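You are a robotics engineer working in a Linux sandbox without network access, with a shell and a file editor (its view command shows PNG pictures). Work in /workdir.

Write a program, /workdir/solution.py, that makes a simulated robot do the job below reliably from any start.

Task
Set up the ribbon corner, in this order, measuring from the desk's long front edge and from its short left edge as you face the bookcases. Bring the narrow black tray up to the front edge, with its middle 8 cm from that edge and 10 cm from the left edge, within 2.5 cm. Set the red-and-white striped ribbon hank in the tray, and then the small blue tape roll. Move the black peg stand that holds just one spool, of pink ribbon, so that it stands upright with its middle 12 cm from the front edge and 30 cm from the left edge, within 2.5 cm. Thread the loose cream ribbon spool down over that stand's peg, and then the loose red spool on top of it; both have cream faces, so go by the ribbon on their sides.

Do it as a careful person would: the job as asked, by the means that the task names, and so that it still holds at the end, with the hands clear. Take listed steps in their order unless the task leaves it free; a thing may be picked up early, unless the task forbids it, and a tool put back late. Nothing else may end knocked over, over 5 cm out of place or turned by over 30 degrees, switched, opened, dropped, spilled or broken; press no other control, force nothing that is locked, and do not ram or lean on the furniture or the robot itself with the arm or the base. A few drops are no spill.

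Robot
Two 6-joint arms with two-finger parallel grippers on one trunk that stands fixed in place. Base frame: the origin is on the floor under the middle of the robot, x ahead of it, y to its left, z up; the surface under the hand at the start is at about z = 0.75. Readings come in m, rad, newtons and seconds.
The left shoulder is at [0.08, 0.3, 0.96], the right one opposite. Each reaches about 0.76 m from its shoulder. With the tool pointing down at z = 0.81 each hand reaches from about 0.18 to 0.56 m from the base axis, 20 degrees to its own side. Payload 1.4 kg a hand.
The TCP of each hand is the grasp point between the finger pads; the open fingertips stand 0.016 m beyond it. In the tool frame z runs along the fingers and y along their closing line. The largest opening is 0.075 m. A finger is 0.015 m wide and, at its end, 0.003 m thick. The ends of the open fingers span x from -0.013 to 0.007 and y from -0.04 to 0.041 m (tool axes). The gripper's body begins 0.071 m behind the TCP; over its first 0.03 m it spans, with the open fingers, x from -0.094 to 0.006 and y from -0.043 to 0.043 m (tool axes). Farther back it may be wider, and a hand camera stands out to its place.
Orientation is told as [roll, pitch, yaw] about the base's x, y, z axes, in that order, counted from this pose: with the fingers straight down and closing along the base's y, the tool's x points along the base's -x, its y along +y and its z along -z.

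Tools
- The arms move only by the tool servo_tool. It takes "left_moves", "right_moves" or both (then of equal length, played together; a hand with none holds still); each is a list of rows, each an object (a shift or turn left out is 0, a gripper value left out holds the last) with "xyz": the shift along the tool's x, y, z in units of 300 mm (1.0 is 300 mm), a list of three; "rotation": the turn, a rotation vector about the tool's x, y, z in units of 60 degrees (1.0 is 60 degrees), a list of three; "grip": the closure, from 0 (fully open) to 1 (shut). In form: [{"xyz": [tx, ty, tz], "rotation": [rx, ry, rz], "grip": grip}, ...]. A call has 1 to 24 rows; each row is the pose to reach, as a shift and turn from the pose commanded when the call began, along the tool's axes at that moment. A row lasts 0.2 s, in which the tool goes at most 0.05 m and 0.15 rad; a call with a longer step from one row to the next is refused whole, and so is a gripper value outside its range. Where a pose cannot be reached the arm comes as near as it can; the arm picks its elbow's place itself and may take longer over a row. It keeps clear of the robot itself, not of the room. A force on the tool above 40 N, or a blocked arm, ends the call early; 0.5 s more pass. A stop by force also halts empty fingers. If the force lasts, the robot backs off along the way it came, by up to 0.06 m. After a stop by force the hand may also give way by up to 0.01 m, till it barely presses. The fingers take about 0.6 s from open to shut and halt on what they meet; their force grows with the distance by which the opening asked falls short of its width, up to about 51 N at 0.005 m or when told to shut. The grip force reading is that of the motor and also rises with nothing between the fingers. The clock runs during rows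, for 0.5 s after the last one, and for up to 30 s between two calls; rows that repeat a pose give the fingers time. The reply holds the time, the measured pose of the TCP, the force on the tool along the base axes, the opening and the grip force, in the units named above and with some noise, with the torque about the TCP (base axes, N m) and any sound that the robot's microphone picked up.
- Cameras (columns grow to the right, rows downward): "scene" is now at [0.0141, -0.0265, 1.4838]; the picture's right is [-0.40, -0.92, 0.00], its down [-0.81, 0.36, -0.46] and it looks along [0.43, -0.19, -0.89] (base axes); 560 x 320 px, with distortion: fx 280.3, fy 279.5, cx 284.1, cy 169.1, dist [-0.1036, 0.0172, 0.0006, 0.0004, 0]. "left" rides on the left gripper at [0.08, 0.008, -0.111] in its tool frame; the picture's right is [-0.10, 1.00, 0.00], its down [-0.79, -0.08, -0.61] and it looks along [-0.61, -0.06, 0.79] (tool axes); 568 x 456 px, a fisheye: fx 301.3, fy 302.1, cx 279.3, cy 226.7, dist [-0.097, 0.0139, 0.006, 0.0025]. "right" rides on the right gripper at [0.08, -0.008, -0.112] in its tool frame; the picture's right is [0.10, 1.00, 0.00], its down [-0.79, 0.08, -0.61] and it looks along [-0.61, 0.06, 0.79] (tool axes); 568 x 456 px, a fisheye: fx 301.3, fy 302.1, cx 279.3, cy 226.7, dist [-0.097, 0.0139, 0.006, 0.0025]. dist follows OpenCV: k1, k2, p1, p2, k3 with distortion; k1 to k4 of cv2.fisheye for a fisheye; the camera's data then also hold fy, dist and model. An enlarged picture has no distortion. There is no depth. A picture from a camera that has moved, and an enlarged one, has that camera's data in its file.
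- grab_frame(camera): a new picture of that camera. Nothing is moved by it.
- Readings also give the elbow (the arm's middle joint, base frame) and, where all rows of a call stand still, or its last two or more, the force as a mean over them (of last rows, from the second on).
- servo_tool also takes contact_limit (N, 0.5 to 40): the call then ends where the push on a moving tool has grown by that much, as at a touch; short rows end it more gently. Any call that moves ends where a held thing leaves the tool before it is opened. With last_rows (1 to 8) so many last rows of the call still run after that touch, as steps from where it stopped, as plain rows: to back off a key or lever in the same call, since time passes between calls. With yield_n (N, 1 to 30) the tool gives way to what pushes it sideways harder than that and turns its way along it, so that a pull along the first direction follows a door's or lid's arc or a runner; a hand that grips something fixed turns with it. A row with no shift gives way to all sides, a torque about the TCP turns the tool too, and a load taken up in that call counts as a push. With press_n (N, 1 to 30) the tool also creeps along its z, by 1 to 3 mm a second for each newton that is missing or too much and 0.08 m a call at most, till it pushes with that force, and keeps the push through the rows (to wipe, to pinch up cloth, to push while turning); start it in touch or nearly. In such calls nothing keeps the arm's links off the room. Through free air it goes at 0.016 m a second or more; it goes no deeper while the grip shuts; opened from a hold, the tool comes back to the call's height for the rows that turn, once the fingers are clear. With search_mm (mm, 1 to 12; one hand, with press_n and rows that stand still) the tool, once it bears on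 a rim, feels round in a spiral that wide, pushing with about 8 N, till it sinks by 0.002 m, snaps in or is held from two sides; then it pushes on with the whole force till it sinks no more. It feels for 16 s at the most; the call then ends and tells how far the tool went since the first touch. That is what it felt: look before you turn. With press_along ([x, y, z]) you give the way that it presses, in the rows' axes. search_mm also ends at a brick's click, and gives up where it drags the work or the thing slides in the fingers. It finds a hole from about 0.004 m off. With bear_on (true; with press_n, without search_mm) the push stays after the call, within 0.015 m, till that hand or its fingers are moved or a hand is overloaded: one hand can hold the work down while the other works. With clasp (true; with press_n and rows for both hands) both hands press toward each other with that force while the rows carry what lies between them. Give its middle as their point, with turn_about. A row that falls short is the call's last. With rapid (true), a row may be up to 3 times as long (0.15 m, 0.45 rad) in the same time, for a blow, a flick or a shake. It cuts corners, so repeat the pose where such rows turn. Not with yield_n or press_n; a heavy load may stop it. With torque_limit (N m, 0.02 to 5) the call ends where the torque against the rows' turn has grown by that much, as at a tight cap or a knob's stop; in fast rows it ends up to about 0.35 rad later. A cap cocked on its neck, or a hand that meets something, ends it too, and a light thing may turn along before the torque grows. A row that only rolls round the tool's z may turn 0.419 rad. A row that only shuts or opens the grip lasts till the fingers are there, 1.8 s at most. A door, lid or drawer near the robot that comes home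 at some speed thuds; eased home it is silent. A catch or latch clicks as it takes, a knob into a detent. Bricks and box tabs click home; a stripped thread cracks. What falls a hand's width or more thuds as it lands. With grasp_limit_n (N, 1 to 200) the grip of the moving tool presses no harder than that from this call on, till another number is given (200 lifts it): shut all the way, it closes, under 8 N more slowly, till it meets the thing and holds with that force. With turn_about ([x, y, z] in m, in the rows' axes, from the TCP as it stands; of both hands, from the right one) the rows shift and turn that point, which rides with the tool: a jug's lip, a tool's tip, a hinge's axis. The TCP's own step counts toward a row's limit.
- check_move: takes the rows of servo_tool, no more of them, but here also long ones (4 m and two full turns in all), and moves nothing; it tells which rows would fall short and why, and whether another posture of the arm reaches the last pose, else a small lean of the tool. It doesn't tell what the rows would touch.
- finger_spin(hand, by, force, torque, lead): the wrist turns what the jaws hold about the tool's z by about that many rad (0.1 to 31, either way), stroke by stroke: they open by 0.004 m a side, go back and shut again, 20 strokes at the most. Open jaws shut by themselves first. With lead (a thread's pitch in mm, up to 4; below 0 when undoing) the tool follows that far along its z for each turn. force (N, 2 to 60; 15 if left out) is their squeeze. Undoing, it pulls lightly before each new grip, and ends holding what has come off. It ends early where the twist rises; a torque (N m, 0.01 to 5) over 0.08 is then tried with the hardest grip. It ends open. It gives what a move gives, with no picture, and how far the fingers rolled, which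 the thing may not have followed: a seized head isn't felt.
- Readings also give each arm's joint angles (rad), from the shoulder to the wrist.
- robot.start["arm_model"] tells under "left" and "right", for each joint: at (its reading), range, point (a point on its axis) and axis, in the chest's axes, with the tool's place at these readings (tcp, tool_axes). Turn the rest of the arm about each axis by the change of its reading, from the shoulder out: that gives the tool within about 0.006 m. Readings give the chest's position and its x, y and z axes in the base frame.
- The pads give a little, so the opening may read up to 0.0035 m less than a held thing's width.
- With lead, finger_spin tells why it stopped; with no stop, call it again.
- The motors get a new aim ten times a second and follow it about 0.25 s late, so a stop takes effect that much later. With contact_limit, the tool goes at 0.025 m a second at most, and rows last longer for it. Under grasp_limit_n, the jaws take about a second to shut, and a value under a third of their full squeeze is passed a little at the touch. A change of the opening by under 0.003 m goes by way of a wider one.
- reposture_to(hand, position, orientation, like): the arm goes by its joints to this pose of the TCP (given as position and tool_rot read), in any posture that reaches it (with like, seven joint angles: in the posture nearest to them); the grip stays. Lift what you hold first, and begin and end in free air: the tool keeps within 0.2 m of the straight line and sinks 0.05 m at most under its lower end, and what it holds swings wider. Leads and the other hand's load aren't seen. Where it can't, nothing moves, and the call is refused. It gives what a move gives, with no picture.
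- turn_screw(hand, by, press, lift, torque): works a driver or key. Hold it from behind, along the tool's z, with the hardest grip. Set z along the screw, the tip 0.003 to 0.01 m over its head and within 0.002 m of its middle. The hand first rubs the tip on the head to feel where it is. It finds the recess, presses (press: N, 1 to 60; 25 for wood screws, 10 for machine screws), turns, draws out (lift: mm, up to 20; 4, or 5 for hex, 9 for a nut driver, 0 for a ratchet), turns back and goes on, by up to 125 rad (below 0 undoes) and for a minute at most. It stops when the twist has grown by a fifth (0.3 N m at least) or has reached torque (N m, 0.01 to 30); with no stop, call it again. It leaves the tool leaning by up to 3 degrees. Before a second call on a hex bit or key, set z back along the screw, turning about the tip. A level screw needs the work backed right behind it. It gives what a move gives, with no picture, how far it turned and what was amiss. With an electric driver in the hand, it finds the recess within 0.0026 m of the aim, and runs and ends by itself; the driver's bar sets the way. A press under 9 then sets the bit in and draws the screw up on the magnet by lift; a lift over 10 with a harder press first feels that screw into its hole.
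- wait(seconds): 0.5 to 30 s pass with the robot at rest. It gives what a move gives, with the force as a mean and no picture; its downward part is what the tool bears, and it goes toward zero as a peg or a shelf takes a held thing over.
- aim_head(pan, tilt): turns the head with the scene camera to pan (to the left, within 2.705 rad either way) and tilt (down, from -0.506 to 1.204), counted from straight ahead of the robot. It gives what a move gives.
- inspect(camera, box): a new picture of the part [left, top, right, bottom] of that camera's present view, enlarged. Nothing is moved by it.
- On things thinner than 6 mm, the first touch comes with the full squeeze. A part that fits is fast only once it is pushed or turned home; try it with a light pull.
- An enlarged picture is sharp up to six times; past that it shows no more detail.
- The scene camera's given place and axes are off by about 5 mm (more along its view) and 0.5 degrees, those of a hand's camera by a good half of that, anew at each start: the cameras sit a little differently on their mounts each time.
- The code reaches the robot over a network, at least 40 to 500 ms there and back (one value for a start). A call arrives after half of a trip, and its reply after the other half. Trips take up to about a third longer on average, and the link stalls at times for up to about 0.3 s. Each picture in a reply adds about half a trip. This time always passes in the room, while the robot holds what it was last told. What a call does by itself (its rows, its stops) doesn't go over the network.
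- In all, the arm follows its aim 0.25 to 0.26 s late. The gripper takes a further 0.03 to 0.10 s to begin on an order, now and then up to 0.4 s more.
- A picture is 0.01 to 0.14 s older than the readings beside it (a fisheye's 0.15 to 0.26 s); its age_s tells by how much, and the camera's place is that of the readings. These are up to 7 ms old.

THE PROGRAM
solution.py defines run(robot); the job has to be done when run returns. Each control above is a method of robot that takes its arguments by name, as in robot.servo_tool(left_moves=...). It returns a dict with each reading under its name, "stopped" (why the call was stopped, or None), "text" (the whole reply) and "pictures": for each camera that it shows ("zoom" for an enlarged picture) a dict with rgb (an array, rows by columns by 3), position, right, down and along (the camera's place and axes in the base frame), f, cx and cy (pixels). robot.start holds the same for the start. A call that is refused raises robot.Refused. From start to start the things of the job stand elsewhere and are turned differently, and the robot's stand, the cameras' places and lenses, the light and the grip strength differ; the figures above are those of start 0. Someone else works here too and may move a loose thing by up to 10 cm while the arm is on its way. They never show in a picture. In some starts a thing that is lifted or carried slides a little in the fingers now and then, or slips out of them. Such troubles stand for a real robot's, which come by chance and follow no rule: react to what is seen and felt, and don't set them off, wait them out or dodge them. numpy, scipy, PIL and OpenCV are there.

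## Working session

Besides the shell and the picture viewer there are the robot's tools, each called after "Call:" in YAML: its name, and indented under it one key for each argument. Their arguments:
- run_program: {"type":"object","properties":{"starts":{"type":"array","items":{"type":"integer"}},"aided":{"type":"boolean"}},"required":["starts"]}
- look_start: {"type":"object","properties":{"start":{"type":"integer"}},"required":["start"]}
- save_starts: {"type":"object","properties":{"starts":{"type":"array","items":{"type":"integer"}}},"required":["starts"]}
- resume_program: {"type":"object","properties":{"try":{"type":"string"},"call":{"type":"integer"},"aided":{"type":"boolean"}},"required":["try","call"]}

Start 0 reads:
t: 0.0
left_position: [0.3981, 0.2994, 0.8852]
left_tool_rot: [-0.007, -0.004, -0.004]
left_wrist_force: [-0.6, 0.1, 0.6]
left_wrist_torque: [0.0, 0.0, -0.03]
left_opening: 0.0749
left_gripper_force: 0.0
left_joint angles: [-0.002, 0.466, 0.0, 1.627, 1.045, 1.564, -0.005]
left_elbow: [0.199, 0.3001, 1.1961]
right_position: [0.3968, -0.2995, 0.8843]
right_tool_rot: [-0.007, 0.0, 0.008]
right_wrist_force: [-0.8, -0.2, 0.3]
right_wrist_torque: [0.0, -0.01, 0.04]
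right_opening: 0.0749
right_gripper_force: 0.1
right_joint angles: [0.005, 0.468, 0.0, 1.63, 1.045, 1.578, -0.005]
right_elbow: [0.199, -0.2989, 1.1959]
chest position: [0.0, -0.0, 0.96]
chest axes: [[1.0, 0.0, 0.0], [0.0, 1.0, 0.0], [0.0, 0.0, 1.0]]
head pan, tilt: [-0.415, 1.087]
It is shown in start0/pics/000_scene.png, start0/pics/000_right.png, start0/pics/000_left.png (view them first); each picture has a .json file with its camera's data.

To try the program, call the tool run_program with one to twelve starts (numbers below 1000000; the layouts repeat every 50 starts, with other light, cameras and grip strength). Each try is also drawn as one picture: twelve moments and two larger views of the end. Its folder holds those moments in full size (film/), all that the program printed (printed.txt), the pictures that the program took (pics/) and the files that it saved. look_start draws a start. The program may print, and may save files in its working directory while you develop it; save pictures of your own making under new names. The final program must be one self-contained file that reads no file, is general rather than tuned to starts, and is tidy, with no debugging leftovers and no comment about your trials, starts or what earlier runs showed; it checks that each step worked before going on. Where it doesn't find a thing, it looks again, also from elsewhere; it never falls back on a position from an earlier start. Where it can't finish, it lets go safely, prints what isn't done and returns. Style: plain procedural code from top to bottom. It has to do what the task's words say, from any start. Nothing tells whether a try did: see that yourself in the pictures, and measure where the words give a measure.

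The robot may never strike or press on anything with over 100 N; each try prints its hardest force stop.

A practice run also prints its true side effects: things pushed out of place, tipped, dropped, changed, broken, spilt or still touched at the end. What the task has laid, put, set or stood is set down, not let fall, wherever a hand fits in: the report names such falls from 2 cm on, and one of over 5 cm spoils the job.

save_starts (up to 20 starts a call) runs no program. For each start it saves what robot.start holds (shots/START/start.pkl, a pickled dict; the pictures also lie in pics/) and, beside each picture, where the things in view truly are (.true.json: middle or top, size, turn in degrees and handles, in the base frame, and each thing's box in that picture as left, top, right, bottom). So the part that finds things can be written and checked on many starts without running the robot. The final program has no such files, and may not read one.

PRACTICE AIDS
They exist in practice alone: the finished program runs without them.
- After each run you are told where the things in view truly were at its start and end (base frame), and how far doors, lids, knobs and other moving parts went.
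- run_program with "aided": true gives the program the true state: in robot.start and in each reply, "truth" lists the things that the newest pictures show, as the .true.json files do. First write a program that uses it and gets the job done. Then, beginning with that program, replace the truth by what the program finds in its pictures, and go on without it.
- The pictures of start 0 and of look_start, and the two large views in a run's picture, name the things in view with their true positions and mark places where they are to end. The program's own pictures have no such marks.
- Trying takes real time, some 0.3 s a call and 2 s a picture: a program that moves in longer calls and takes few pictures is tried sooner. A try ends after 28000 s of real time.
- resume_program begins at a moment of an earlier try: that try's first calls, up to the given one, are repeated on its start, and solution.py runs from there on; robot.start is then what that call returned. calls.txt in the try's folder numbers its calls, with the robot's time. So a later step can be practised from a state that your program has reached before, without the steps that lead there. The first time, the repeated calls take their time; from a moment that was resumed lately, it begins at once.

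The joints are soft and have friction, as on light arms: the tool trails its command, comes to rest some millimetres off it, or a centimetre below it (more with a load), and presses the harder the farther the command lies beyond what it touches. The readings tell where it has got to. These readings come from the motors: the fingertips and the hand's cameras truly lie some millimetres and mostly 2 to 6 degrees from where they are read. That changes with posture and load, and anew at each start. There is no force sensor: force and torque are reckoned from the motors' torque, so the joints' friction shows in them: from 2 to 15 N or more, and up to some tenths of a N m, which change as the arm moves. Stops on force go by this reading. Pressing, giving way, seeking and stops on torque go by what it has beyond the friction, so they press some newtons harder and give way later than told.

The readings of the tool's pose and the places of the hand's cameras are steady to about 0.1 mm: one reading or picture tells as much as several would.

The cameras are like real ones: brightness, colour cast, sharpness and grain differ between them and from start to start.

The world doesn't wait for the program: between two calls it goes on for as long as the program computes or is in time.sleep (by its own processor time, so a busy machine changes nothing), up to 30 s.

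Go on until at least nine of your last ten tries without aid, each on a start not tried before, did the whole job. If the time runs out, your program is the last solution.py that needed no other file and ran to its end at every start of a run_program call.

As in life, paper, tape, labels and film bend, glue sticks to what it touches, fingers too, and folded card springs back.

```bash
cd /workdir; ls -laR . | head -50; cat start0/pics/*.json; nproc; free -g; python3 -c "import numpy, scipy, cv2, PIL; print(numpy.__version__, scipy.__version__, cv2.__version__, PIL.__version__)"; python3 --version; pip list 2>/dev/null
```

```text
.:
total 16
drwxr-xr-x  4 agent agent 4096 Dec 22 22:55 .
drwxr-xr-x 22 root  root  4096 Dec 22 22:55 ..
drwxr-xr-x  2 agent agent 4096 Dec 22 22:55 pics
drwxr-xr-x  3 agent agent 4096 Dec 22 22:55 start0

./pics:
total 8
drwxr-xr-x 2 agent agent 4096 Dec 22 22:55 .
drwxr-xr-x 4 agent agent 4096 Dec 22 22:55 ..

./start0:
total 12
drwxr-xr-x 3 agent agent 4096 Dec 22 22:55 .
drwxr-xr-x 4 agent agent 4096 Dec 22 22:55 ..
drwxr-xr-x 2 agent agent 4096 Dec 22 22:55 pics

./start0/pics:
total 1044
drwxr-xr-x 2 agent agent   4096 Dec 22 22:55 .
drwxr-xr-x 3 agent agent   4096 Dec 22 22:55 ..
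-rw-r--r-- 1 agent agent    274 Jan  1  1970 000_left.json
-rw-r--r-- 1 agent agent 352900 Jan  1  1970 000_left.png
-rw-r--r-- 1 agent agent    272 Jan  1  1970 000_right.json
-rw-r--r-- 1 agent agent 393828 Jan  1  1970 000_right.png
-rw-r--r-- 1 agent agent    277 Jan  1  1970 000_scene.json
-rw-r--r-- 1 agent agent 294675 Jan  1  1970 000_scene.png
{"position": [0.3176, 0.3085, 0.9973], "right": [0.1006, 0.9949, -0.0075], "down": [0.7847, -0.0747, 0.6154], "along": [0.6117, -0.0677, -0.7882], "f": 301.3, "cx": 279.3, "cy": 226.7, "fy": 302.1, "dist": [-0.097, 0.0139, 0.006, 0.0025], "model": "fisheye", "age_s": 0.192}{"position": [0.3164, -0.3079, 0.9963], "right": [-0.1075, 0.9941, -0.0071], "down": [0.7869, 0.0894, 0.6106], "along": [0.6076, 0.06, -0.7919], "f": 301.3, "cx": 279.3, "cy": 226.7, "fy": 302.1, "dist": [-0.097, 0.0139, 0.006, 0.0025], "model": "fisheye", "age_s": 0.227}{"position": [0.0141, -0.0265, 1.4838], "right": [-0.403, -0.9152, 0.0], "down": [-0.8105, 0.3569, -0.4645], "along": [0.4251, -0.1872, -0.8856], "f": 280.3, "cx": 284.1, "cy": 169.1, "fy": 279.5, "dist": [-0.1036, 0.0172, 0.0006, 0.0004, 0], "model": "radial", "age_s": 0.055}2
               total        used        free      shared  buff/cache   available
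Mem:               3           0           3           0           0           3
Swap:              0           0           0
2.3.5 1.16.1 4.12.0 12.3.0
Python 3.13.15
```

View /workdir/start0/pics/000_scene.png

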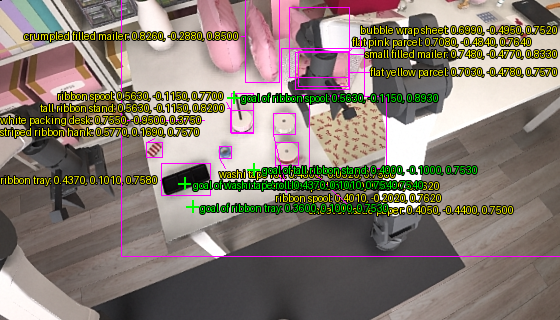

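View /workdir/start0/pics/000_left.png

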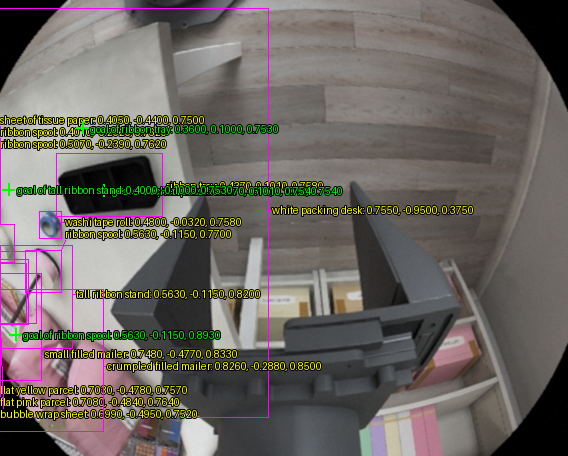

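View /workdir/start0/pics/000_right.png

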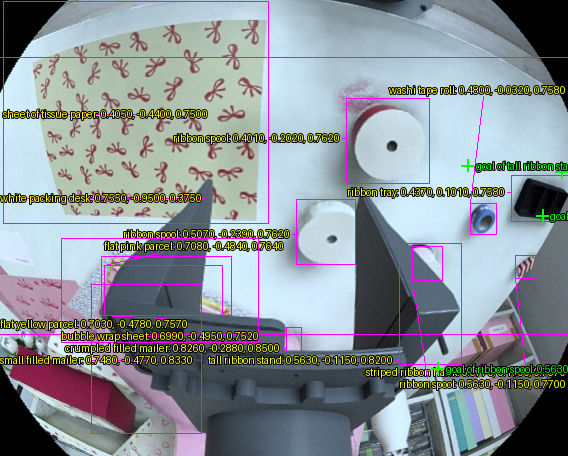

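Call:
save_starts:
  starts: [0,1,2,3,4,5,6,7,8,9,10,11,12,13,14,15,16,17,18,19]

```text
shots/0: start.pkl, pics/000_scene.true.json, pics/000_right.true.json, pics/000_left.true.json
shots/1: start.pkl, pics/000_scene.true.json, pics/000_right.true.json, pics/000_left.true.json
shots/2: start.pkl, pics/000_scene.true.json, pics/000_right.true.json, pics/000_left.true.json
shots/3: start.pkl, pics/000_scene.true.json, pics/000_right.true.json, pics/000_left.true.json
shots/4: start.pkl, pics/000_scene.true.json, pics/000_right.true.json, pics/000_left.true.json
shots/5: start.pkl, pics/000_scene.true.json, pics/000_right.true.json, pics/000_left.true.json
shots/6: start.pkl, pics/000_scene.true.json, pics/000_right.true.json, pics/000_left.true.json
shots/7: start.pkl, pics/000_scene.true.json, pics/000_right.true.json, pics/000_left.true.json
shots/8: start.pkl, pics/000_scene.true.json, pics/000_right.true.json, pics/000_left.true.json
shots/9: start.pkl, pics/000_scene.true.json, pics/000_right.true.json, pics/000_left.true.json
shots/10: start.pkl, pics/000_scene.true.json, pics/000_right.true.json, pics/000_left.true.json
shots/11: start.pkl, pics/000_scene.true.json, pics/000_right.true.json, pics/000_left.true.json
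shots/12: start.pkl, pics/000_scene.true.json, pics/000_right.true.json, pics/000_left.true.json
shots/13: start.pkl, pics/000_scene.true.json, pics/000_right.true.json, pics/000_left.true.json
shots/14: start.pkl, pics/000_scene.true.json, pics/000_right.true.json, pics/000_left.true.json
shots/15: start.pkl, pics/000_scene.true.json, pics/000_right.true.json, pics/000_left.true.json
shots/16: start.pkl, pics/000_scene.true.json, pics/000_right.true.json, pics/000_left.true.json
shots/17: start.pkl, pics/000_scene.true.json, pics/000_right.true.json, pics/000_left.true.json
shots/18: start.pkl, pics/000_scene.true.json, pics/000_right.true.json, pics/000_left.true.json
shots/19: start.pkl, pics/000_scene.true.json, pics/000_right.true.json, pics/000_left.true.json
```

```bash
cd /workdir; ls -R shots/0; cat shots/0/pics/000_scene.true.json | python3 -m json.tool --compact | head -c 9000; python3 - <<'E'
import pickle
d=pickle.load(open('shots/0/start.pkl','rb'))
for k,v in d.items():
    if k=='pictures':
        for c,p in v.items():
            print(c,{a:(b.shape if a=='rgb' else b) for a,b in p.items()})
    else: print(k,repr(v))
E
```

```text
shots/0:
pics
start.pkl

shots/0/pics:
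000_left.json
000_left.png
000_left.true.json
000_right.json
000_right.png
000_right.true.json
000_scene.json
000_scene.png
000_scene.true.json
{"time_s":0.0,"things":[{"name":"ribbon tray","centre":[0.437,0.101,0.758],"size":[0.056,0.135,0.017],"yaw":0.0,"tilt":0,"foot_top_z":[0.75,0.767],"box":[161,163,210,195]},{"name":"white packing desk","centre":[0.755,-0.95,0.375],"size":[2.3,0.95,0.75],"yaw":-90.0,"tilt":0,"foot_top_z":[0.0,0.75],"box":[121,-11,588,256]},{"name":"striped ribbon hank","centre":[0.577,0.169,0.757],"size":[0.047,0.027,0.015],"yaw":132.0,"tilt":0,"foot_top_z":[0.75,0.765],"box":[146,142,162,157]},{"name":"ribbon tray","top":[0.437,0.101,0.754],"size":[0.05,0.129],"yaw":0.0},{"name":"washi tape roll","centre":[0.48,-0.032,0.758],"size":[0.035,0.035,0.016],"yaw":129.0,"tilt":0,"foot_top_z":[0.75,0.766],"box":[219,146,231,158]},{"name":"tall ribbon stand","centre":[0.563,-0.115,0.82],"size":[0.068,0.068,0.14],"yaw":-112.0,"tilt":0,"foot_top_z":[0.75,0.89],"box":[231,93,253,133]},{"name":"ribbon spool","centre":[0.507,-0.239,0.762],"size":[0.068,0.068,0.023],"yaw":-133.0,"tilt":0,"foot_top_z":[0.75,0.773],"box":[273,113,295,134]},{"name":"ribbon spool","centre":[0.401,-0.202,0.762],"size":[0.068,0.068,0.023],"yaw":84.0,"tilt":0,"foot_top_z":[0.75,0.773],"box":[275,142,298,165]},{"name":"sheet of tissue paper","centre":[0.405,-0.44,0.75],"corners":[[0.505,-0.565,0.75],[0.505,-0.315,0.75],[0.305,-0.315,0.75],[0.305,-0.565,0.75]],"top_z":0.75,"own_corners":[[0.305,-0.315,0.75],[0.305,-0.565,0.75],[0.505,-0.565,0.75],[0.505,-0.315,0.75]],"lies_open":1.0,"box":[309,96,386,168]},{"name":"ribbon spool","centre":[0.563,-0.115,0.77],"size":[0.068,0.068,0.023],"yaw":-112.0,"tilt":0,"foot_top_z":[0.758,0.781],"box":[230,110,253,132]},{"name":"flat yellow parcel","centre":[0.703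,-0.478,0.757],"size":[0.218,0.182,0.008],"yaw":-32.0,"tilt":0,"foot_top_z":[0.753,0.761],"box":[295,52,349,89]},{"name":"flat pink parcel","centre":[0.708,-0.484,0.764],"size":[0.223,0.169,0.006],"yaw":-31.0,"tilt":0,"foot_top_z":[0.761,0.767],"box":[298,51,348,86]},{"name":"bubble wrap sheet","centre":[0.699,-0.495,0.752],"size":[0.37,0.319,0.003],"yaw":-90.0,"tilt":0,"foot_top_z":[0.75,0.753],"box":[281,48,364,95]},{"name":"small filled mailer","centre":[0.748,-0.477,0.833],"size":[0.148,0.276,0.132],"yaw":-90.0,"tilt":0,"foot_top_z":[0.767,0.9],"box":[289,7,349,77]},{"name":"crumpled filled mailer","centre":[0.826,-0.288,0.85],"size":[0.103,0.271,0.201],"yaw":-90.0,"tilt":0,"foot_top_z":[0.75,0.951],"box":[245,-5,279,82]}]}
stopped None
text 't: 0.0\nleft_position: [0.3981, 0.2994, 0.8852]\nleft_tool_rot: [-0.007, -0.004, -0.004]\nleft_wrist_force: [-0.6, 0.1, 0.6]\nleft_wrist_torque: [0.0, 0.0, -0.03]\nleft_opening: 0.0749\nleft_gripper_force: 0.0\nleft_joint angles: [-0.002, 0.466, 0.0, 1.627, 1.045, 1.564, -0.005]\nleft_elbow: [0.199, 0.3001, 1.1961]\nright_position: [0.3968, -0.2995, 0.8843]\nright_tool_rot: [-0.007, 0.0, 0.008]\nright_wrist_force: [-0.8, -0.2, 0.3]\nright_wrist_torque: [0.0, -0.01, 0.04]\nright_opening: 0.0749\nright_gripper_force: 0.1\nright_joint angles: [0.005, 0.468, 0.0, 1.63, 1.045, 1.578, -0.005]\nright_elbow: [0.199, -0.2989, 1.1959]\nchest position: [0.0, -0.0, 0.96]\nchest axes: [[1.0, 0.0, 0.0], [0.0, 1.0, 0.0], [0.0, 0.0, 1.0]]\nhead pan, tilt: [-0.415, 1.087]'
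t 0.0
left_position [0.3981, 0.2994, 0.8852]
left_tool_rot [-0.007, -0.004, -0.004]
left_wrist_force [-0.6, 0.1, 0.6]
left_wrist_torque [0.0, 0.0, -0.03]
left_opening 0.0749
left_gripper_force 0.0
left_joint angles [-0.002, 0.466, 0.0, 1.627, 1.045, 1.564, -0.005]
left_elbow [0.199, 0.3001, 1.1961]
right_position [0.3968, -0.2995, 0.8843]
right_tool_rot [-0.007, 0.0, 0.008]
right_wrist_force [-0.8, -0.2, 0.3]
right_wrist_torque [0.0, -0.01, 0.04]
right_opening 0.0749
right_gripper_force 0.1
right_joint angles [0.005, 0.468, 0.0, 1.63, 1.045, 1.578, -0.005]
right_elbow [0.199, -0.2989, 1.1959]
chest position [0.0, -0.0, 0.96]
chest axes [[1.0, 0.0, 0.0], [0.0, 1.0, 0.0], [0.0, 0.0, 1.0]]
head pan, tilt [-0.415, 1.087]
scene {'position': array([ 0.0141, -0.0265,  1.4838]), 'right': array([-0.403 , -0.9152,  0.    ]), 'down': array([-0.8105,  0.3569, -0.4645]), 'along': array([ 0.4251, -0.1872, -0.8856]), 'f': 280.3, 'cx': 284.1, 'cy': 169.1, 'fy': 279.5, 'dist': array([-0.1036,  0.0172,  0.0006,  0.0004,  0.    ]), 'model': 'radial', 'age_s': 0.055, 'rgb': (320, 560, 3)}
right {'position': array([ 0.3164, -0.3079,  0.9963]), 'right': array([-0.1075,  0.9941, -0.0071]), 'down': array([0.7869, 0.0894, 0.6106]), 'along': array([ 0.6076,  0.06  , -0.7919]), 'f': 301.3, 'cx': 279.3, 'cy': 226.7, 'fy': 302.1, 'dist': array([-0.097 ,  0.0139,  0.006 ,  0.0025]), 'model': 'fisheye', 'age_s': 0.227, 'rgb': (456, 568, 3)}
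left {'position': array([0.3176, 0.3085, 0.9973]), 'right': array([ 0.1006,  0.9949, -0.0075]), 'down': array([ 0.7847, -0.0747,  0.6154]), 'along': array([ 0.6117, -0.0677, -0.7882]), 'f': 301.3, 'cx': 279.3, 'cy': 226.7, 'fy': 302.1, 'dist': array([-0.097 ,  0.0139,  0.006 ,  0.0025]), 'model': 'fisheye', 'age_s': 0.192, 'rgb': (456, 568, 3)}
arm_model {'left': {'at': [-0.00122, 0.46635, 0.0, 1.62595, 1.04493, 1.56347, -0.00471], 'range': [[-2.58309, 3.01942], [-1.53589, 2.05949], [0.0, 0.0], [0.03491, 3.05433], [-1.53589, 1.53589], [0.03491, 3.10669], [-2.05949, 2.05949]], 'point': [[0.06, 0.3, -0.0409], [0.08, 0.3, 0.0], [0.08, 0.3, 0.0], [0.1987, 0.3001, 0.2358], [0.441, 0.3004, 0.1658], [0.4808, 0.3005, 0.0919], [0.4415, 0.3002, 0.0565]], 'axis': [[0.0, 0.0, -1.0], [-0.0012, 1.0, 0.0], [0.0, 0.0, 0.0], [-0.0012, 1.0, 0.0], [-0.0012, 1.0, 0.0], [1.0, 0.0012, 0.0043], [-0.0043, 0.0073, 1.0]], 'slides': [False, False, False, False, False, False, False], 'tcp': [0.3981, 0.2994, -0.0747], 'tool_axes': [[-1.0, 0.0035, -0.0044], [0.0036, 1.0, -0.0073], [0.0043, -0.0073, -1.0]]}, 'right': {'at': [0.00506, 0.46705, 0.0, 1.62961, 1.04528, 1.57743, -0.00454], 'range': [[-2.58309, 3.01942], [-1.53589, 2.05949], [0.0, 0.0], [0.03491, 3.05433], [-1.53589, 1.53589], [0.03491, 3.10669], [-2.05949, 2.05949]], 'point': [[0.06, -0.3, -0.0409], [0.08, -0.2999, 0.0], [0.08, -0.2999, 0.0], [0.1989, -0.2993, 0.2357], [0.4409, -0.2981, 0.1646], [0.4803, -0.2979, 0.0906], [0.4408, -0.2983, 0.0553]], 'axis': [[0.0, 0.0, 1.0], [-0.0051, 1.0, 0.0], [0.0, 0.0, 0.0], [-0.0051, 1.0, 0.0], [-0.0051, 1.0, 0.0], [-1.0, -0.0051, 0.0004], [-0.0003, -0.0067, -1.0]], 'slides': [False, False, False, False, False, False, False], 'tcp': [0.3968, -0.2996, -0.0757], 'tool_axes': [[-1.0, -0.0095, 0.0004], [-0.0095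, 0.9999, -0.0067], [-0.0003, -0.0067, -1.0]]}}
```

```bash
cd /workdir; mkdir -p view; python3 - <<'E'
import cv2, numpy as np
for g in range(0,20,4):
    ims=[cv2.imread(f'shots/{i}/pics/000_scene.png') for i in range(g,g+4)]
    ims=[cv2.resize(i,None,fx=1.7,fy=1.7,interpolation=cv2.INTER_CUBIC) for i in ims]
    cv2.imwrite(f'view/scenes_{g}.png',np.vstack([np.hstack(ims[:2]),np.hstack(ims[2:])]))
import json,pickle
for i in range(20):
    t=json.load(open(f'shots/{i}/pics/000_scene.true.json'))['things']
    d=pickle.load(open(f'shots/{i}/start.pkl','rb'))
    print(i,d['head pan, tilt'],d['left_position'],d['right_position'],d['pictures']['scene']['position'])
    for x in t:
        if 'centre' in x and any(w in x['name'] for w in ['ribbon','desk','tape']): print('    ',x['name'],x['centre'],x.get('size'),x.get('yaw'))
E
```

```text
0 [-0.415, 1.087] [0.3981, 0.2994, 0.8852] [0.3968, -0.2995, 0.8843] [ 0.0141 -0.0265  1.4838]
     ribbon tray [0.437, 0.101, 0.758] [0.056, 0.135, 0.017] 0.0
     white packing desk [0.755, -0.95, 0.375] [2.3, 0.95, 0.75] -90.0
     striped ribbon hank [0.577, 0.169, 0.757] [0.047, 0.027, 0.015] 132.0
     washi tape roll [0.48, -0.032, 0.758] [0.035, 0.035, 0.016] 129.0
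     tall ribbon stand [0.563, -0.115, 0.82] [0.068, 0.068, 0.14] -112.0
     ribbon spool [0.507, -0.239, 0.762] [0.068, 0.068, 0.023] -133.0
     ribbon spool [0.401, -0.202, 0.762] [0.068, 0.068, 0.023] 84.0
     ribbon spool [0.563, -0.115, 0.77] [0.068, 0.068, 0.023] -112.0
1 [-0.262, 0.953] [0.3972, 0.3008, 0.8854] [0.3967, -0.2995, 0.8842] [ 0.0261 -0.0193  1.4933]
     ribbon tray [0.471, 0.077, 0.758] [0.056, 0.135, 0.017] 0.0
     white packing desk [0.705, -0.9, 0.375] [2.3, 0.95, 0.75] -90.0
     striped ribbon hank [0.418, 0.22, 0.757] [0.047, 0.027, 0.015] -41.0
     washi tape roll [0.37, 0.029, 0.758] [0.035, 0.035, 0.016] -159.0
     tall ribbon stand [0.509, -0.081, 0.82] [0.068, 0.068, 0.14] 57.0
     ribbon spool [0.474, -0.198, 0.762] [0.068, 0.068, 0.023] 131.0
     ribbon spool [0.264, -0.194, 0.762] [0.068, 0.068, 0.023] 38.0
     ribbon spool [0.509, -0.081, 0.77] [0.068, 0.068, 0.023] 57.0
2 [-0.325, 1.127] [0.3972, 0.2982, 0.8857] [0.3972, -0.3002, 0.8841] [ 0.0134 -0.0201  1.4813]
     ribbon tray [0.661, 0.115, 0.758] [0.056, 0.135, 0.017] 0.0
     white packing desk [0.755, -0.95, 0.375] [2.3, 0.95, 0.75] -90.0
     striped ribbon hank [0.505, 0.096, 0.757] [0.047, 0.027, 0.015] -31.0
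     washi tape roll [0.402, -0.014, 0.758] [0.035, 0.035, 0.016] 88.0
     tall ribbon stand [0.555, -0.095, 0.82] [0.068, 0.068, 0.14] -116.0
     ribbon spool [0.508, -0.206, 0.762] [0.068, 0.068, 0.023] -91.0
     ribbon spool [0.381, -0.211, 0.762] [0.068, 0.068, 0.023] 156.0
     ribbon spool [0.555, -0.095, 0.77] [0.068, 0.068, 0.023] -116.0
3 [-0.271, 0.958] [0.3975, 0.2978, 0.8848] [0.3996, -0.302, 0.8844] [ 0.0256 -0.0198  1.4928]
     ribbon tray [0.622, 0.09, 0.758] [0.056, 0.135, 0.017] 0.0
     white packing desk [0.705, -0.9, 0.375] [2.3, 0.95, 0.75] -90.0
     striped ribbon hank [0.492, 0.205, 0.757] [0.047, 0.027, 0.015] 16.0
     washi tape roll [0.482, 0.026, 0.758] [0.035, 0.035, 0.016] 161.0
     tall ribbon stand [0.458, -0.064, 0.82] [0.068, 0.068, 0.14] -30.0
     ribbon spool [0.427, -0.188, 0.762] [0.068, 0.068, 0.023] 19.0
     ribbon spool [0.282, -0.164, 0.762] [0.068, 0.068, 0.023] -110.0
     ribbon spool [0.458, -0.064, 0.77] [0.068, 0.068, 0.023] -30.0
4 [0.307, 1.035] [0.3973, 0.3031, 0.885] [0.3968, -0.2992, 0.8844] [0.02   0.021  1.4873]
     ribbon tray [0.533, 0.049, 0.758] [0.056, 0.135, 0.017] 0.0
     white packing desk [0.755, -0.9, 0.375] [2.3, 0.95, 0.75] -90.0
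     striped ribbon hank [0.479, 0.226, 0.757] [0.047, 0.027, 0.015] -78.0
     washi tape roll [0.383, 0.005, 0.758] [0.035, 0.035, 0.016] -89.0
     tall ribbon stand [0.583, -0.078, 0.82] [0.068, 0.068, 0.14] 164.0
     ribbon spool [0.509, -0.182, 0.762] [0.068, 0.068, 0.023] -52.0
     ribbon spool [0.331, -0.175, 0.762] [0.068, 0.068, 0.023] -147.0
     ribbon spool [0.583, -0.078, 0.77] [0.068, 0.068, 0.023] 164.0
5 [0.291, 1.038] [0.3964, 0.3025, 0.8852] [0.3968, -0.3034, 0.8843] [0.0201 0.0198 1.4871]
     ribbon tray [0.656, 0.109, 0.758] [0.056, 0.135, 0.017] 0.0
     white packing desk [0.755, -0.9, 0.375] [2.3, 0.95, 0.75] -90.0
     striped ribbon hank [0.476, 0.149, 0.757] [0.047, 0.027, 0.015] -109.0
     washi tape roll [0.486, 0.001, 0.758] [0.035, 0.035, 0.016] -29.0
     tall ribbon stand [0.535, -0.078, 0.82] [0.068, 0.068, 0.14] -1.0
     ribbon spool [0.486, -0.211, 0.762] [0.068, 0.068, 0.023] -174.0
     ribbon spool [0.384, -0.187, 0.762] [0.068, 0.068, 0.023] 146.0
     ribbon spool [0.535, -0.078, 0.77] [0.068, 0.068, 0.023] -1.0
6 [0.038, 0.97] [0.3979, 0.3003, 0.8851] [0.399, -0.3034, 0.8842] [0.0274 0.0028 1.4919]
     ribbon tray [0.681, 0.082, 0.758] [0.056, 0.135, 0.017] 0.0
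     white packing desk [0.755, -0.95, 0.375] [2.3, 0.95, 0.75] -90.0
     striped ribbon hank [0.553, 0.162, 0.757] [0.047, 0.027, 0.015] -148.0
     washi tape roll [0.501, 0.012, 0.758] [0.035, 0.035, 0.016] 100.0
     tall ribbon stand [0.52, -0.096, 0.82] [0.068, 0.068, 0.14] -139.0
     ribbon spool [0.498, -0.215, 0.762] [0.068, 0.068, 0.023] -9.0
     ribbon spool [0.388, -0.209, 0.762] [0.068, 0.068, 0.023] 171.0
     ribbon spool [0.52, -0.096, 0.77] [0.068, 0.068, 0.023] -139.0
7 [0.243, 1.108] [0.3968, 0.3006, 0.8855] [0.3963, -0.2996, 0.8843] [0.0163 0.0154 1.4824]
     ribbon tray [0.633, -0.074, 0.758] [0.056, 0.135, 0.017] 0.0
     white packing desk [0.755, -0.95, 0.375] [2.3, 0.95, 0.75] -90.0
     striped ribbon hank [0.537, 0.108, 0.757] [0.047, 0.027, 0.015] 145.0
     washi tape roll [0.465, 0.168, 0.758] [0.035, 0.035, 0.016] -78.0
     tall ribbon stand [0.534, -0.107, 0.82] [0.068, 0.068, 0.14] 73.0
     ribbon spool [0.516, -0.234, 0.762] [0.068, 0.068, 0.023] -93.0
     ribbon spool [0.316, -0.205, 0.762] [0.068, 0.068, 0.023] 2.0
     ribbon spool [0.534, -0.107, 0.77] [0.068, 0.068, 0.023] 73.0
8 [0.269, 1.068] [0.3988, 0.3016, 0.8844] [0.3972, -0.3027, 0.8843] [0.0185 0.0177 1.485 ]
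     ribbon tray [0.599, 0.113, 0.758] [0.056, 0.135, 0.017] 0.0
     white packing desk [0.705, -0.9, 0.375] [2.3, 0.95, 0.75] -90.0
     striped ribbon hank [0.54, 0.23, 0.757] [0.047, 0.027, 0.015] 120.0
     washi tape roll [0.435, 0.145, 0.758] [0.035, 0.035, 0.016] 127.0
     tall ribbon stand [0.507, -0.047, 0.82] [0.068, 0.068, 0.14] -57.0
     ribbon spool [0.427, -0.164, 0.762] [0.068, 0.068, 0.023] -95.0
     ribbon spool [0.304, -0.166, 0.762] [0.068, 0.068, 0.023] 56.0
     ribbon spool [0.507, -0.047, 0.77] [0.068, 0.068, 0.023] -57.0
9 [-0.094, 0.955] [0.397, 0.3035, 0.8856] [0.3978, -0.2972, 0.8842] [ 0.0281 -0.007   1.4931]
     ribbon tray [0.542, 0.234, 0.758] [0.056, 0.135, 0.017] 0.0
     white packing desk [0.755, -0.85, 0.375] [2.3, 0.95, 0.75] -90.0
     striped ribbon hank [0.469, 0.252, 0.757] [0.047, 0.027, 0.015] 34.0
     washi tape roll [0.429, 0.047, 0.758] [0.035, 0.035, 0.016] 14.0
     tall ribbon stand [0.557, -0.023, 0.82] [0.068, 0.068, 0.14] -46.0
     ribbon spool [0.536, -0.137, 0.762] [0.068, 0.068, 0.023] 7.0
     ribbon spool [0.427, -0.132, 0.762] [0.068, 0.068, 0.023] -55.0
     ribbon spool [0.557, -0.023, 0.77] [0.068, 0.068, 0.023] -46.0
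10 [0.469, 1.086] [0.3988, 0.3026, 0.8856] [0.3977, -0.2996, 0.8846] [0.0126 0.0297 1.4839]
     ribbon tray [0.663, 0.075, 0.758] [0.056, 0.135, 0.017] 0.0
     white packing desk [0.755, -0.85, 0.375] [2.3, 0.95, 0.75] -90.0
     striped ribbon hank [0.505, 0.259, 0.757] [0.047, 0.027, 0.015] 17.0
     washi tape roll [0.595, 0.166, 0.758] [0.035, 0.035, 0.016] -75.0
     tall ribbon stand [0.552, -0.001, 0.82] [0.068, 0.068, 0.14] -71.0
     ribbon spool [0.52, -0.137, 0.762] [0.068, 0.068, 0.023] -99.0
     ribbon spool [0.365, -0.099, 0.762] [0.068, 0.068, 0.023] 166.0
     ribbon spool [0.552, -0.001, 0.77] [0.068, 0.068, 0.023] -71.0
11 [-0.082, 0.908] [0.3995, 0.3005, 0.8864] [0.398, -0.3024, 0.8844] [ 0.0309 -0.0063  1.4967]
     ribbon tray [0.676, 0.092, 0.758] [0.056, 0.135, 0.017] 0.0
     white packing desk [0.805, -0.85, 0.375] [2.3, 0.95, 0.75] -90.0
     striped ribbon hank [0.524, 0.236, 0.757] [0.047, 0.027, 0.015] 142.0
     washi tape roll [0.421, 0.037, 0.758] [0.035, 0.035, 0.016] 97.0
     tall ribbon stand [0.608, -0.033, 0.82] [0.068, 0.068, 0.14] -98.0
     ribbon spool [0.582, -0.141, 0.762] [0.068, 0.068, 0.023] -50.0
     ribbon spool [0.385, -0.099, 0.762] [0.068, 0.068, 0.023] 147.0
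     ribbon spool [0.608, -0.033, 0.77] [0.068, 0.068, 0.023] -98.0
12 [-0.492, 1.082] [0.3953, 0.2994, 0.8884] [0.3988, -0.2999, 0.8845] [ 0.0121 -0.0312  1.4842]
     ribbon tray [0.708, 0.116, 0.758] [0.056, 0.135, 0.017] 0.0
     white packing desk [0.805, -0.95, 0.375] [2.3, 0.95, 0.75] -90.0
     striped ribbon hank [0.629, 0.127, 0.757] [0.047, 0.027, 0.015] 59.0
     washi tape roll [0.492, -0.049, 0.758] [0.035, 0.035, 0.016] -113.0
     tall ribbon stand [0.619, -0.133, 0.82] [0.068, 0.068, 0.14] -119.0
     ribbon spool [0.558, -0.254, 0.762] [0.068, 0.068, 0.023] 149.0
     ribbon spool [0.405, -0.213, 0.762] [0.068, 0.068, 0.023] -120.0
     ribbon spool [0.619, -0.133, 0.77] [0.068, 0.068, 0.023] -119.0
13 [-0.08, 0.908] [0.3976, 0.2998, 0.8848] [0.3943, -0.3029, 0.8845] [ 0.031  -0.0063  1.4968]
     ribbon tray [0.686, -0.019, 0.758] [0.056, 0.135, 0.017] 0.0
     white packing desk [0.755, -0.95, 0.375] [2.3, 0.95, 0.75] -90.0
     striped ribbon hank [0.492, 0.155, 0.757] [0.047, 0.027, 0.015] -100.0
     washi tape roll [0.471, 0.052, 0.758] [0.035, 0.035, 0.016] -87.0
     tall ribbon stand [0.541, -0.117, 0.82] [0.068, 0.068, 0.14] -100.0
     ribbon spool [0.473, -0.218, 0.762] [0.068, 0.068, 0.023] 170.0
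     ribbon spool [0.344, -0.199, 0.762] [0.068, 0.068, 0.023] 36.0
     ribbon spool [0.541, -0.117, 0.77] [0.068, 0.068, 0.023] -100.0
14 [0.168, 1.021] [0.3934, 0.2998, 0.8882] [0.3938, -0.2996, 0.8846] [0.0232 0.0117 1.4883]
     ribbon tray [0.568, 0.056, 0.758] [0.056, 0.135, 0.017] 0.0
     white packing desk [0.805, -0.9, 0.375] [2.3, 0.95, 0.75] -90.0
     striped ribbon hank [0.621, 0.212, 0.757] [0.047, 0.027, 0.015] 122.0
     washi tape roll [0.437, -0.023, 0.758] [0.035, 0.035, 0.016] -103.0
     tall ribbon stand [0.571, -0.078, 0.82] [0.068, 0.068, 0.14] -171.0
     ribbon spool [0.532, -0.213, 0.762] [0.068, 0.068, 0.023] 126.0
     ribbon spool [0.425, -0.183, 0.762] [0.068, 0.068, 0.023] -111.0
     ribbon spool [0.571, -0.078, 0.77] [0.068, 0.068, 0.023] -171.0
15 [-0.316, 0.916] [0.393, 0.3029, 0.89] [0.3968, -0.303, 0.8845] [ 0.027  -0.0239  1.4961]
     ribbon tray [0.678, 0.144, 0.758] [0.056, 0.135, 0.017] 0.0
     white packing desk [0.755, -0.9, 0.375] [2.3, 0.95, 0.75] -90.0
     striped ribbon hank [0.536, 0.229, 0.757] [0.047, 0.027, 0.015] -129.0
     washi tape roll [0.444, 0.021, 0.758] [0.035, 0.035, 0.016] -151.0
     tall ribbon stand [0.536, -0.055, 0.82] [0.068, 0.068, 0.14] -120.0
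     ribbon spool [0.515, -0.165, 0.762] [0.068, 0.068, 0.023] -161.0
     ribbon spool [0.341, -0.148, 0.762] [0.068, 0.068, 0.023] 82.0
     ribbon spool [0.536, -0.055, 0.77] [0.068, 0.068, 0.023] -120.0
16 [-0.075, 1.148] [0.3968, 0.3032, 0.8851] [0.3979, -0.3028, 0.8842] [ 0.015  -0.0045  1.48  ]
     ribbon tray [0.562, 0.053, 0.758] [0.056, 0.135, 0.017] 0.0
     white packing desk [0.705, -0.9, 0.375] [2.3, 0.95, 0.75] -90.0
     striped ribbon hank [0.429, 0.195, 0.757] [0.047, 0.027, 0.015] -174.0
     washi tape roll [0.42, 0.109, 0.758] [0.035, 0.035, 0.016] -27.0
     tall ribbon stand [0.529, -0.078, 0.82] [0.068, 0.068, 0.14] 100.0
     ribbon spool [0.475, -0.196, 0.762] [0.068, 0.068, 0.023] 169.0
     ribbon spool [0.335, -0.169, 0.762] [0.068, 0.068, 0.023] -92.0
     ribbon spool [0.529, -0.078, 0.77] [0.068, 0.068, 0.023] 100.0
17 [-0.209, 1.108] [0.3979, 0.3034, 0.8848] [0.3968, -0.3019, 0.8842] [ 0.0167 -0.0133  1.4823]
     ribbon tray [0.602, 0.123, 0.758] [0.056, 0.135, 0.017] 0.0
     white packing desk [0.805, -0.95, 0.375] [2.3, 0.95, 0.75] -90.0
     striped ribbon hank [0.532, 0.127, 0.757] [0.047, 0.027, 0.015] -172.0
     washi tape roll [0.53, 0.051, 0.758] [0.035, 0.035, 0.016] -162.0
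     tall ribbon stand [0.555, -0.13, 0.82] [0.068, 0.068, 0.14] 13.0
     ribbon spool [0.526, -0.239, 0.762] [0.068, 0.068, 0.023] 59.0
     ribbon spool [0.406, -0.237, 0.762] [0.068, 0.068, 0.023] -10.0
     ribbon spool [0.555, -0.13, 0.77] [0.068, 0.068, 0.023] 13.0
18 [-0.367, 1.201] [0.3972, 0.2993, 0.8855] [0.3965, -0.2973, 0.8843] [ 0.0074 -0.0205  1.4768]
     ribbon tray [0.589, 0.157, 0.758] [0.056, 0.135, 0.017] 0.0
     white packing desk [0.755, -0.9, 0.375] [2.3, 0.95, 0.75] -90.0
     striped ribbon hank [0.485, 0.199, 0.757] [0.047, 0.027, 0.015] -32.0
     washi tape roll [0.503, 0.027, 0.758] [0.035, 0.035, 0.016] -133.0
     tall ribbon stand [0.515, -0.06, 0.82] [0.068, 0.068, 0.14] -45.0
     ribbon spool [0.499, -0.18, 0.762] [0.068, 0.068, 0.023] 83.0
     ribbon spool [0.381, -0.152, 0.762] [0.068, 0.068, 0.023] -175.0
     ribbon spool [0.515, -0.06, 0.77] [0.068, 0.068, 0.023] -45.0
19 [0.159, 1.192] [0.3967, 0.3027, 0.8854] [0.3948, -0.2995, 0.8844] [0.0111 0.0091 1.4773]
     ribbon tray [0.393, 0.048, 0.758] [0.056, 0.135, 0.017] 0.0
     white packing desk [0.705, -0.9, 0.375] [2.3, 0.95, 0.75] -90.0
     striped ribbon hank [0.43, 0.167, 0.757] [0.047, 0.027, 0.015] 14.0
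     washi tape roll [0.315, 0.01, 0.758] [0.035, 0.035, 0.016] -90.0
     tall ribbon stand [0.489, -0.03, 0.82] [0.068, 0.068, 0.14] 49.0
     ribbon spool [0.435, -0.173, 0.762] [0.068, 0.068, 0.023] 14.0
     ribbon spool [0.315, -0.149, 0.762] [0.068, 0.068, 0.023] 180.0
     ribbon spool [0.489, -0.03, 0.77] [0.068, 0.068, 0.023] 49.0
```

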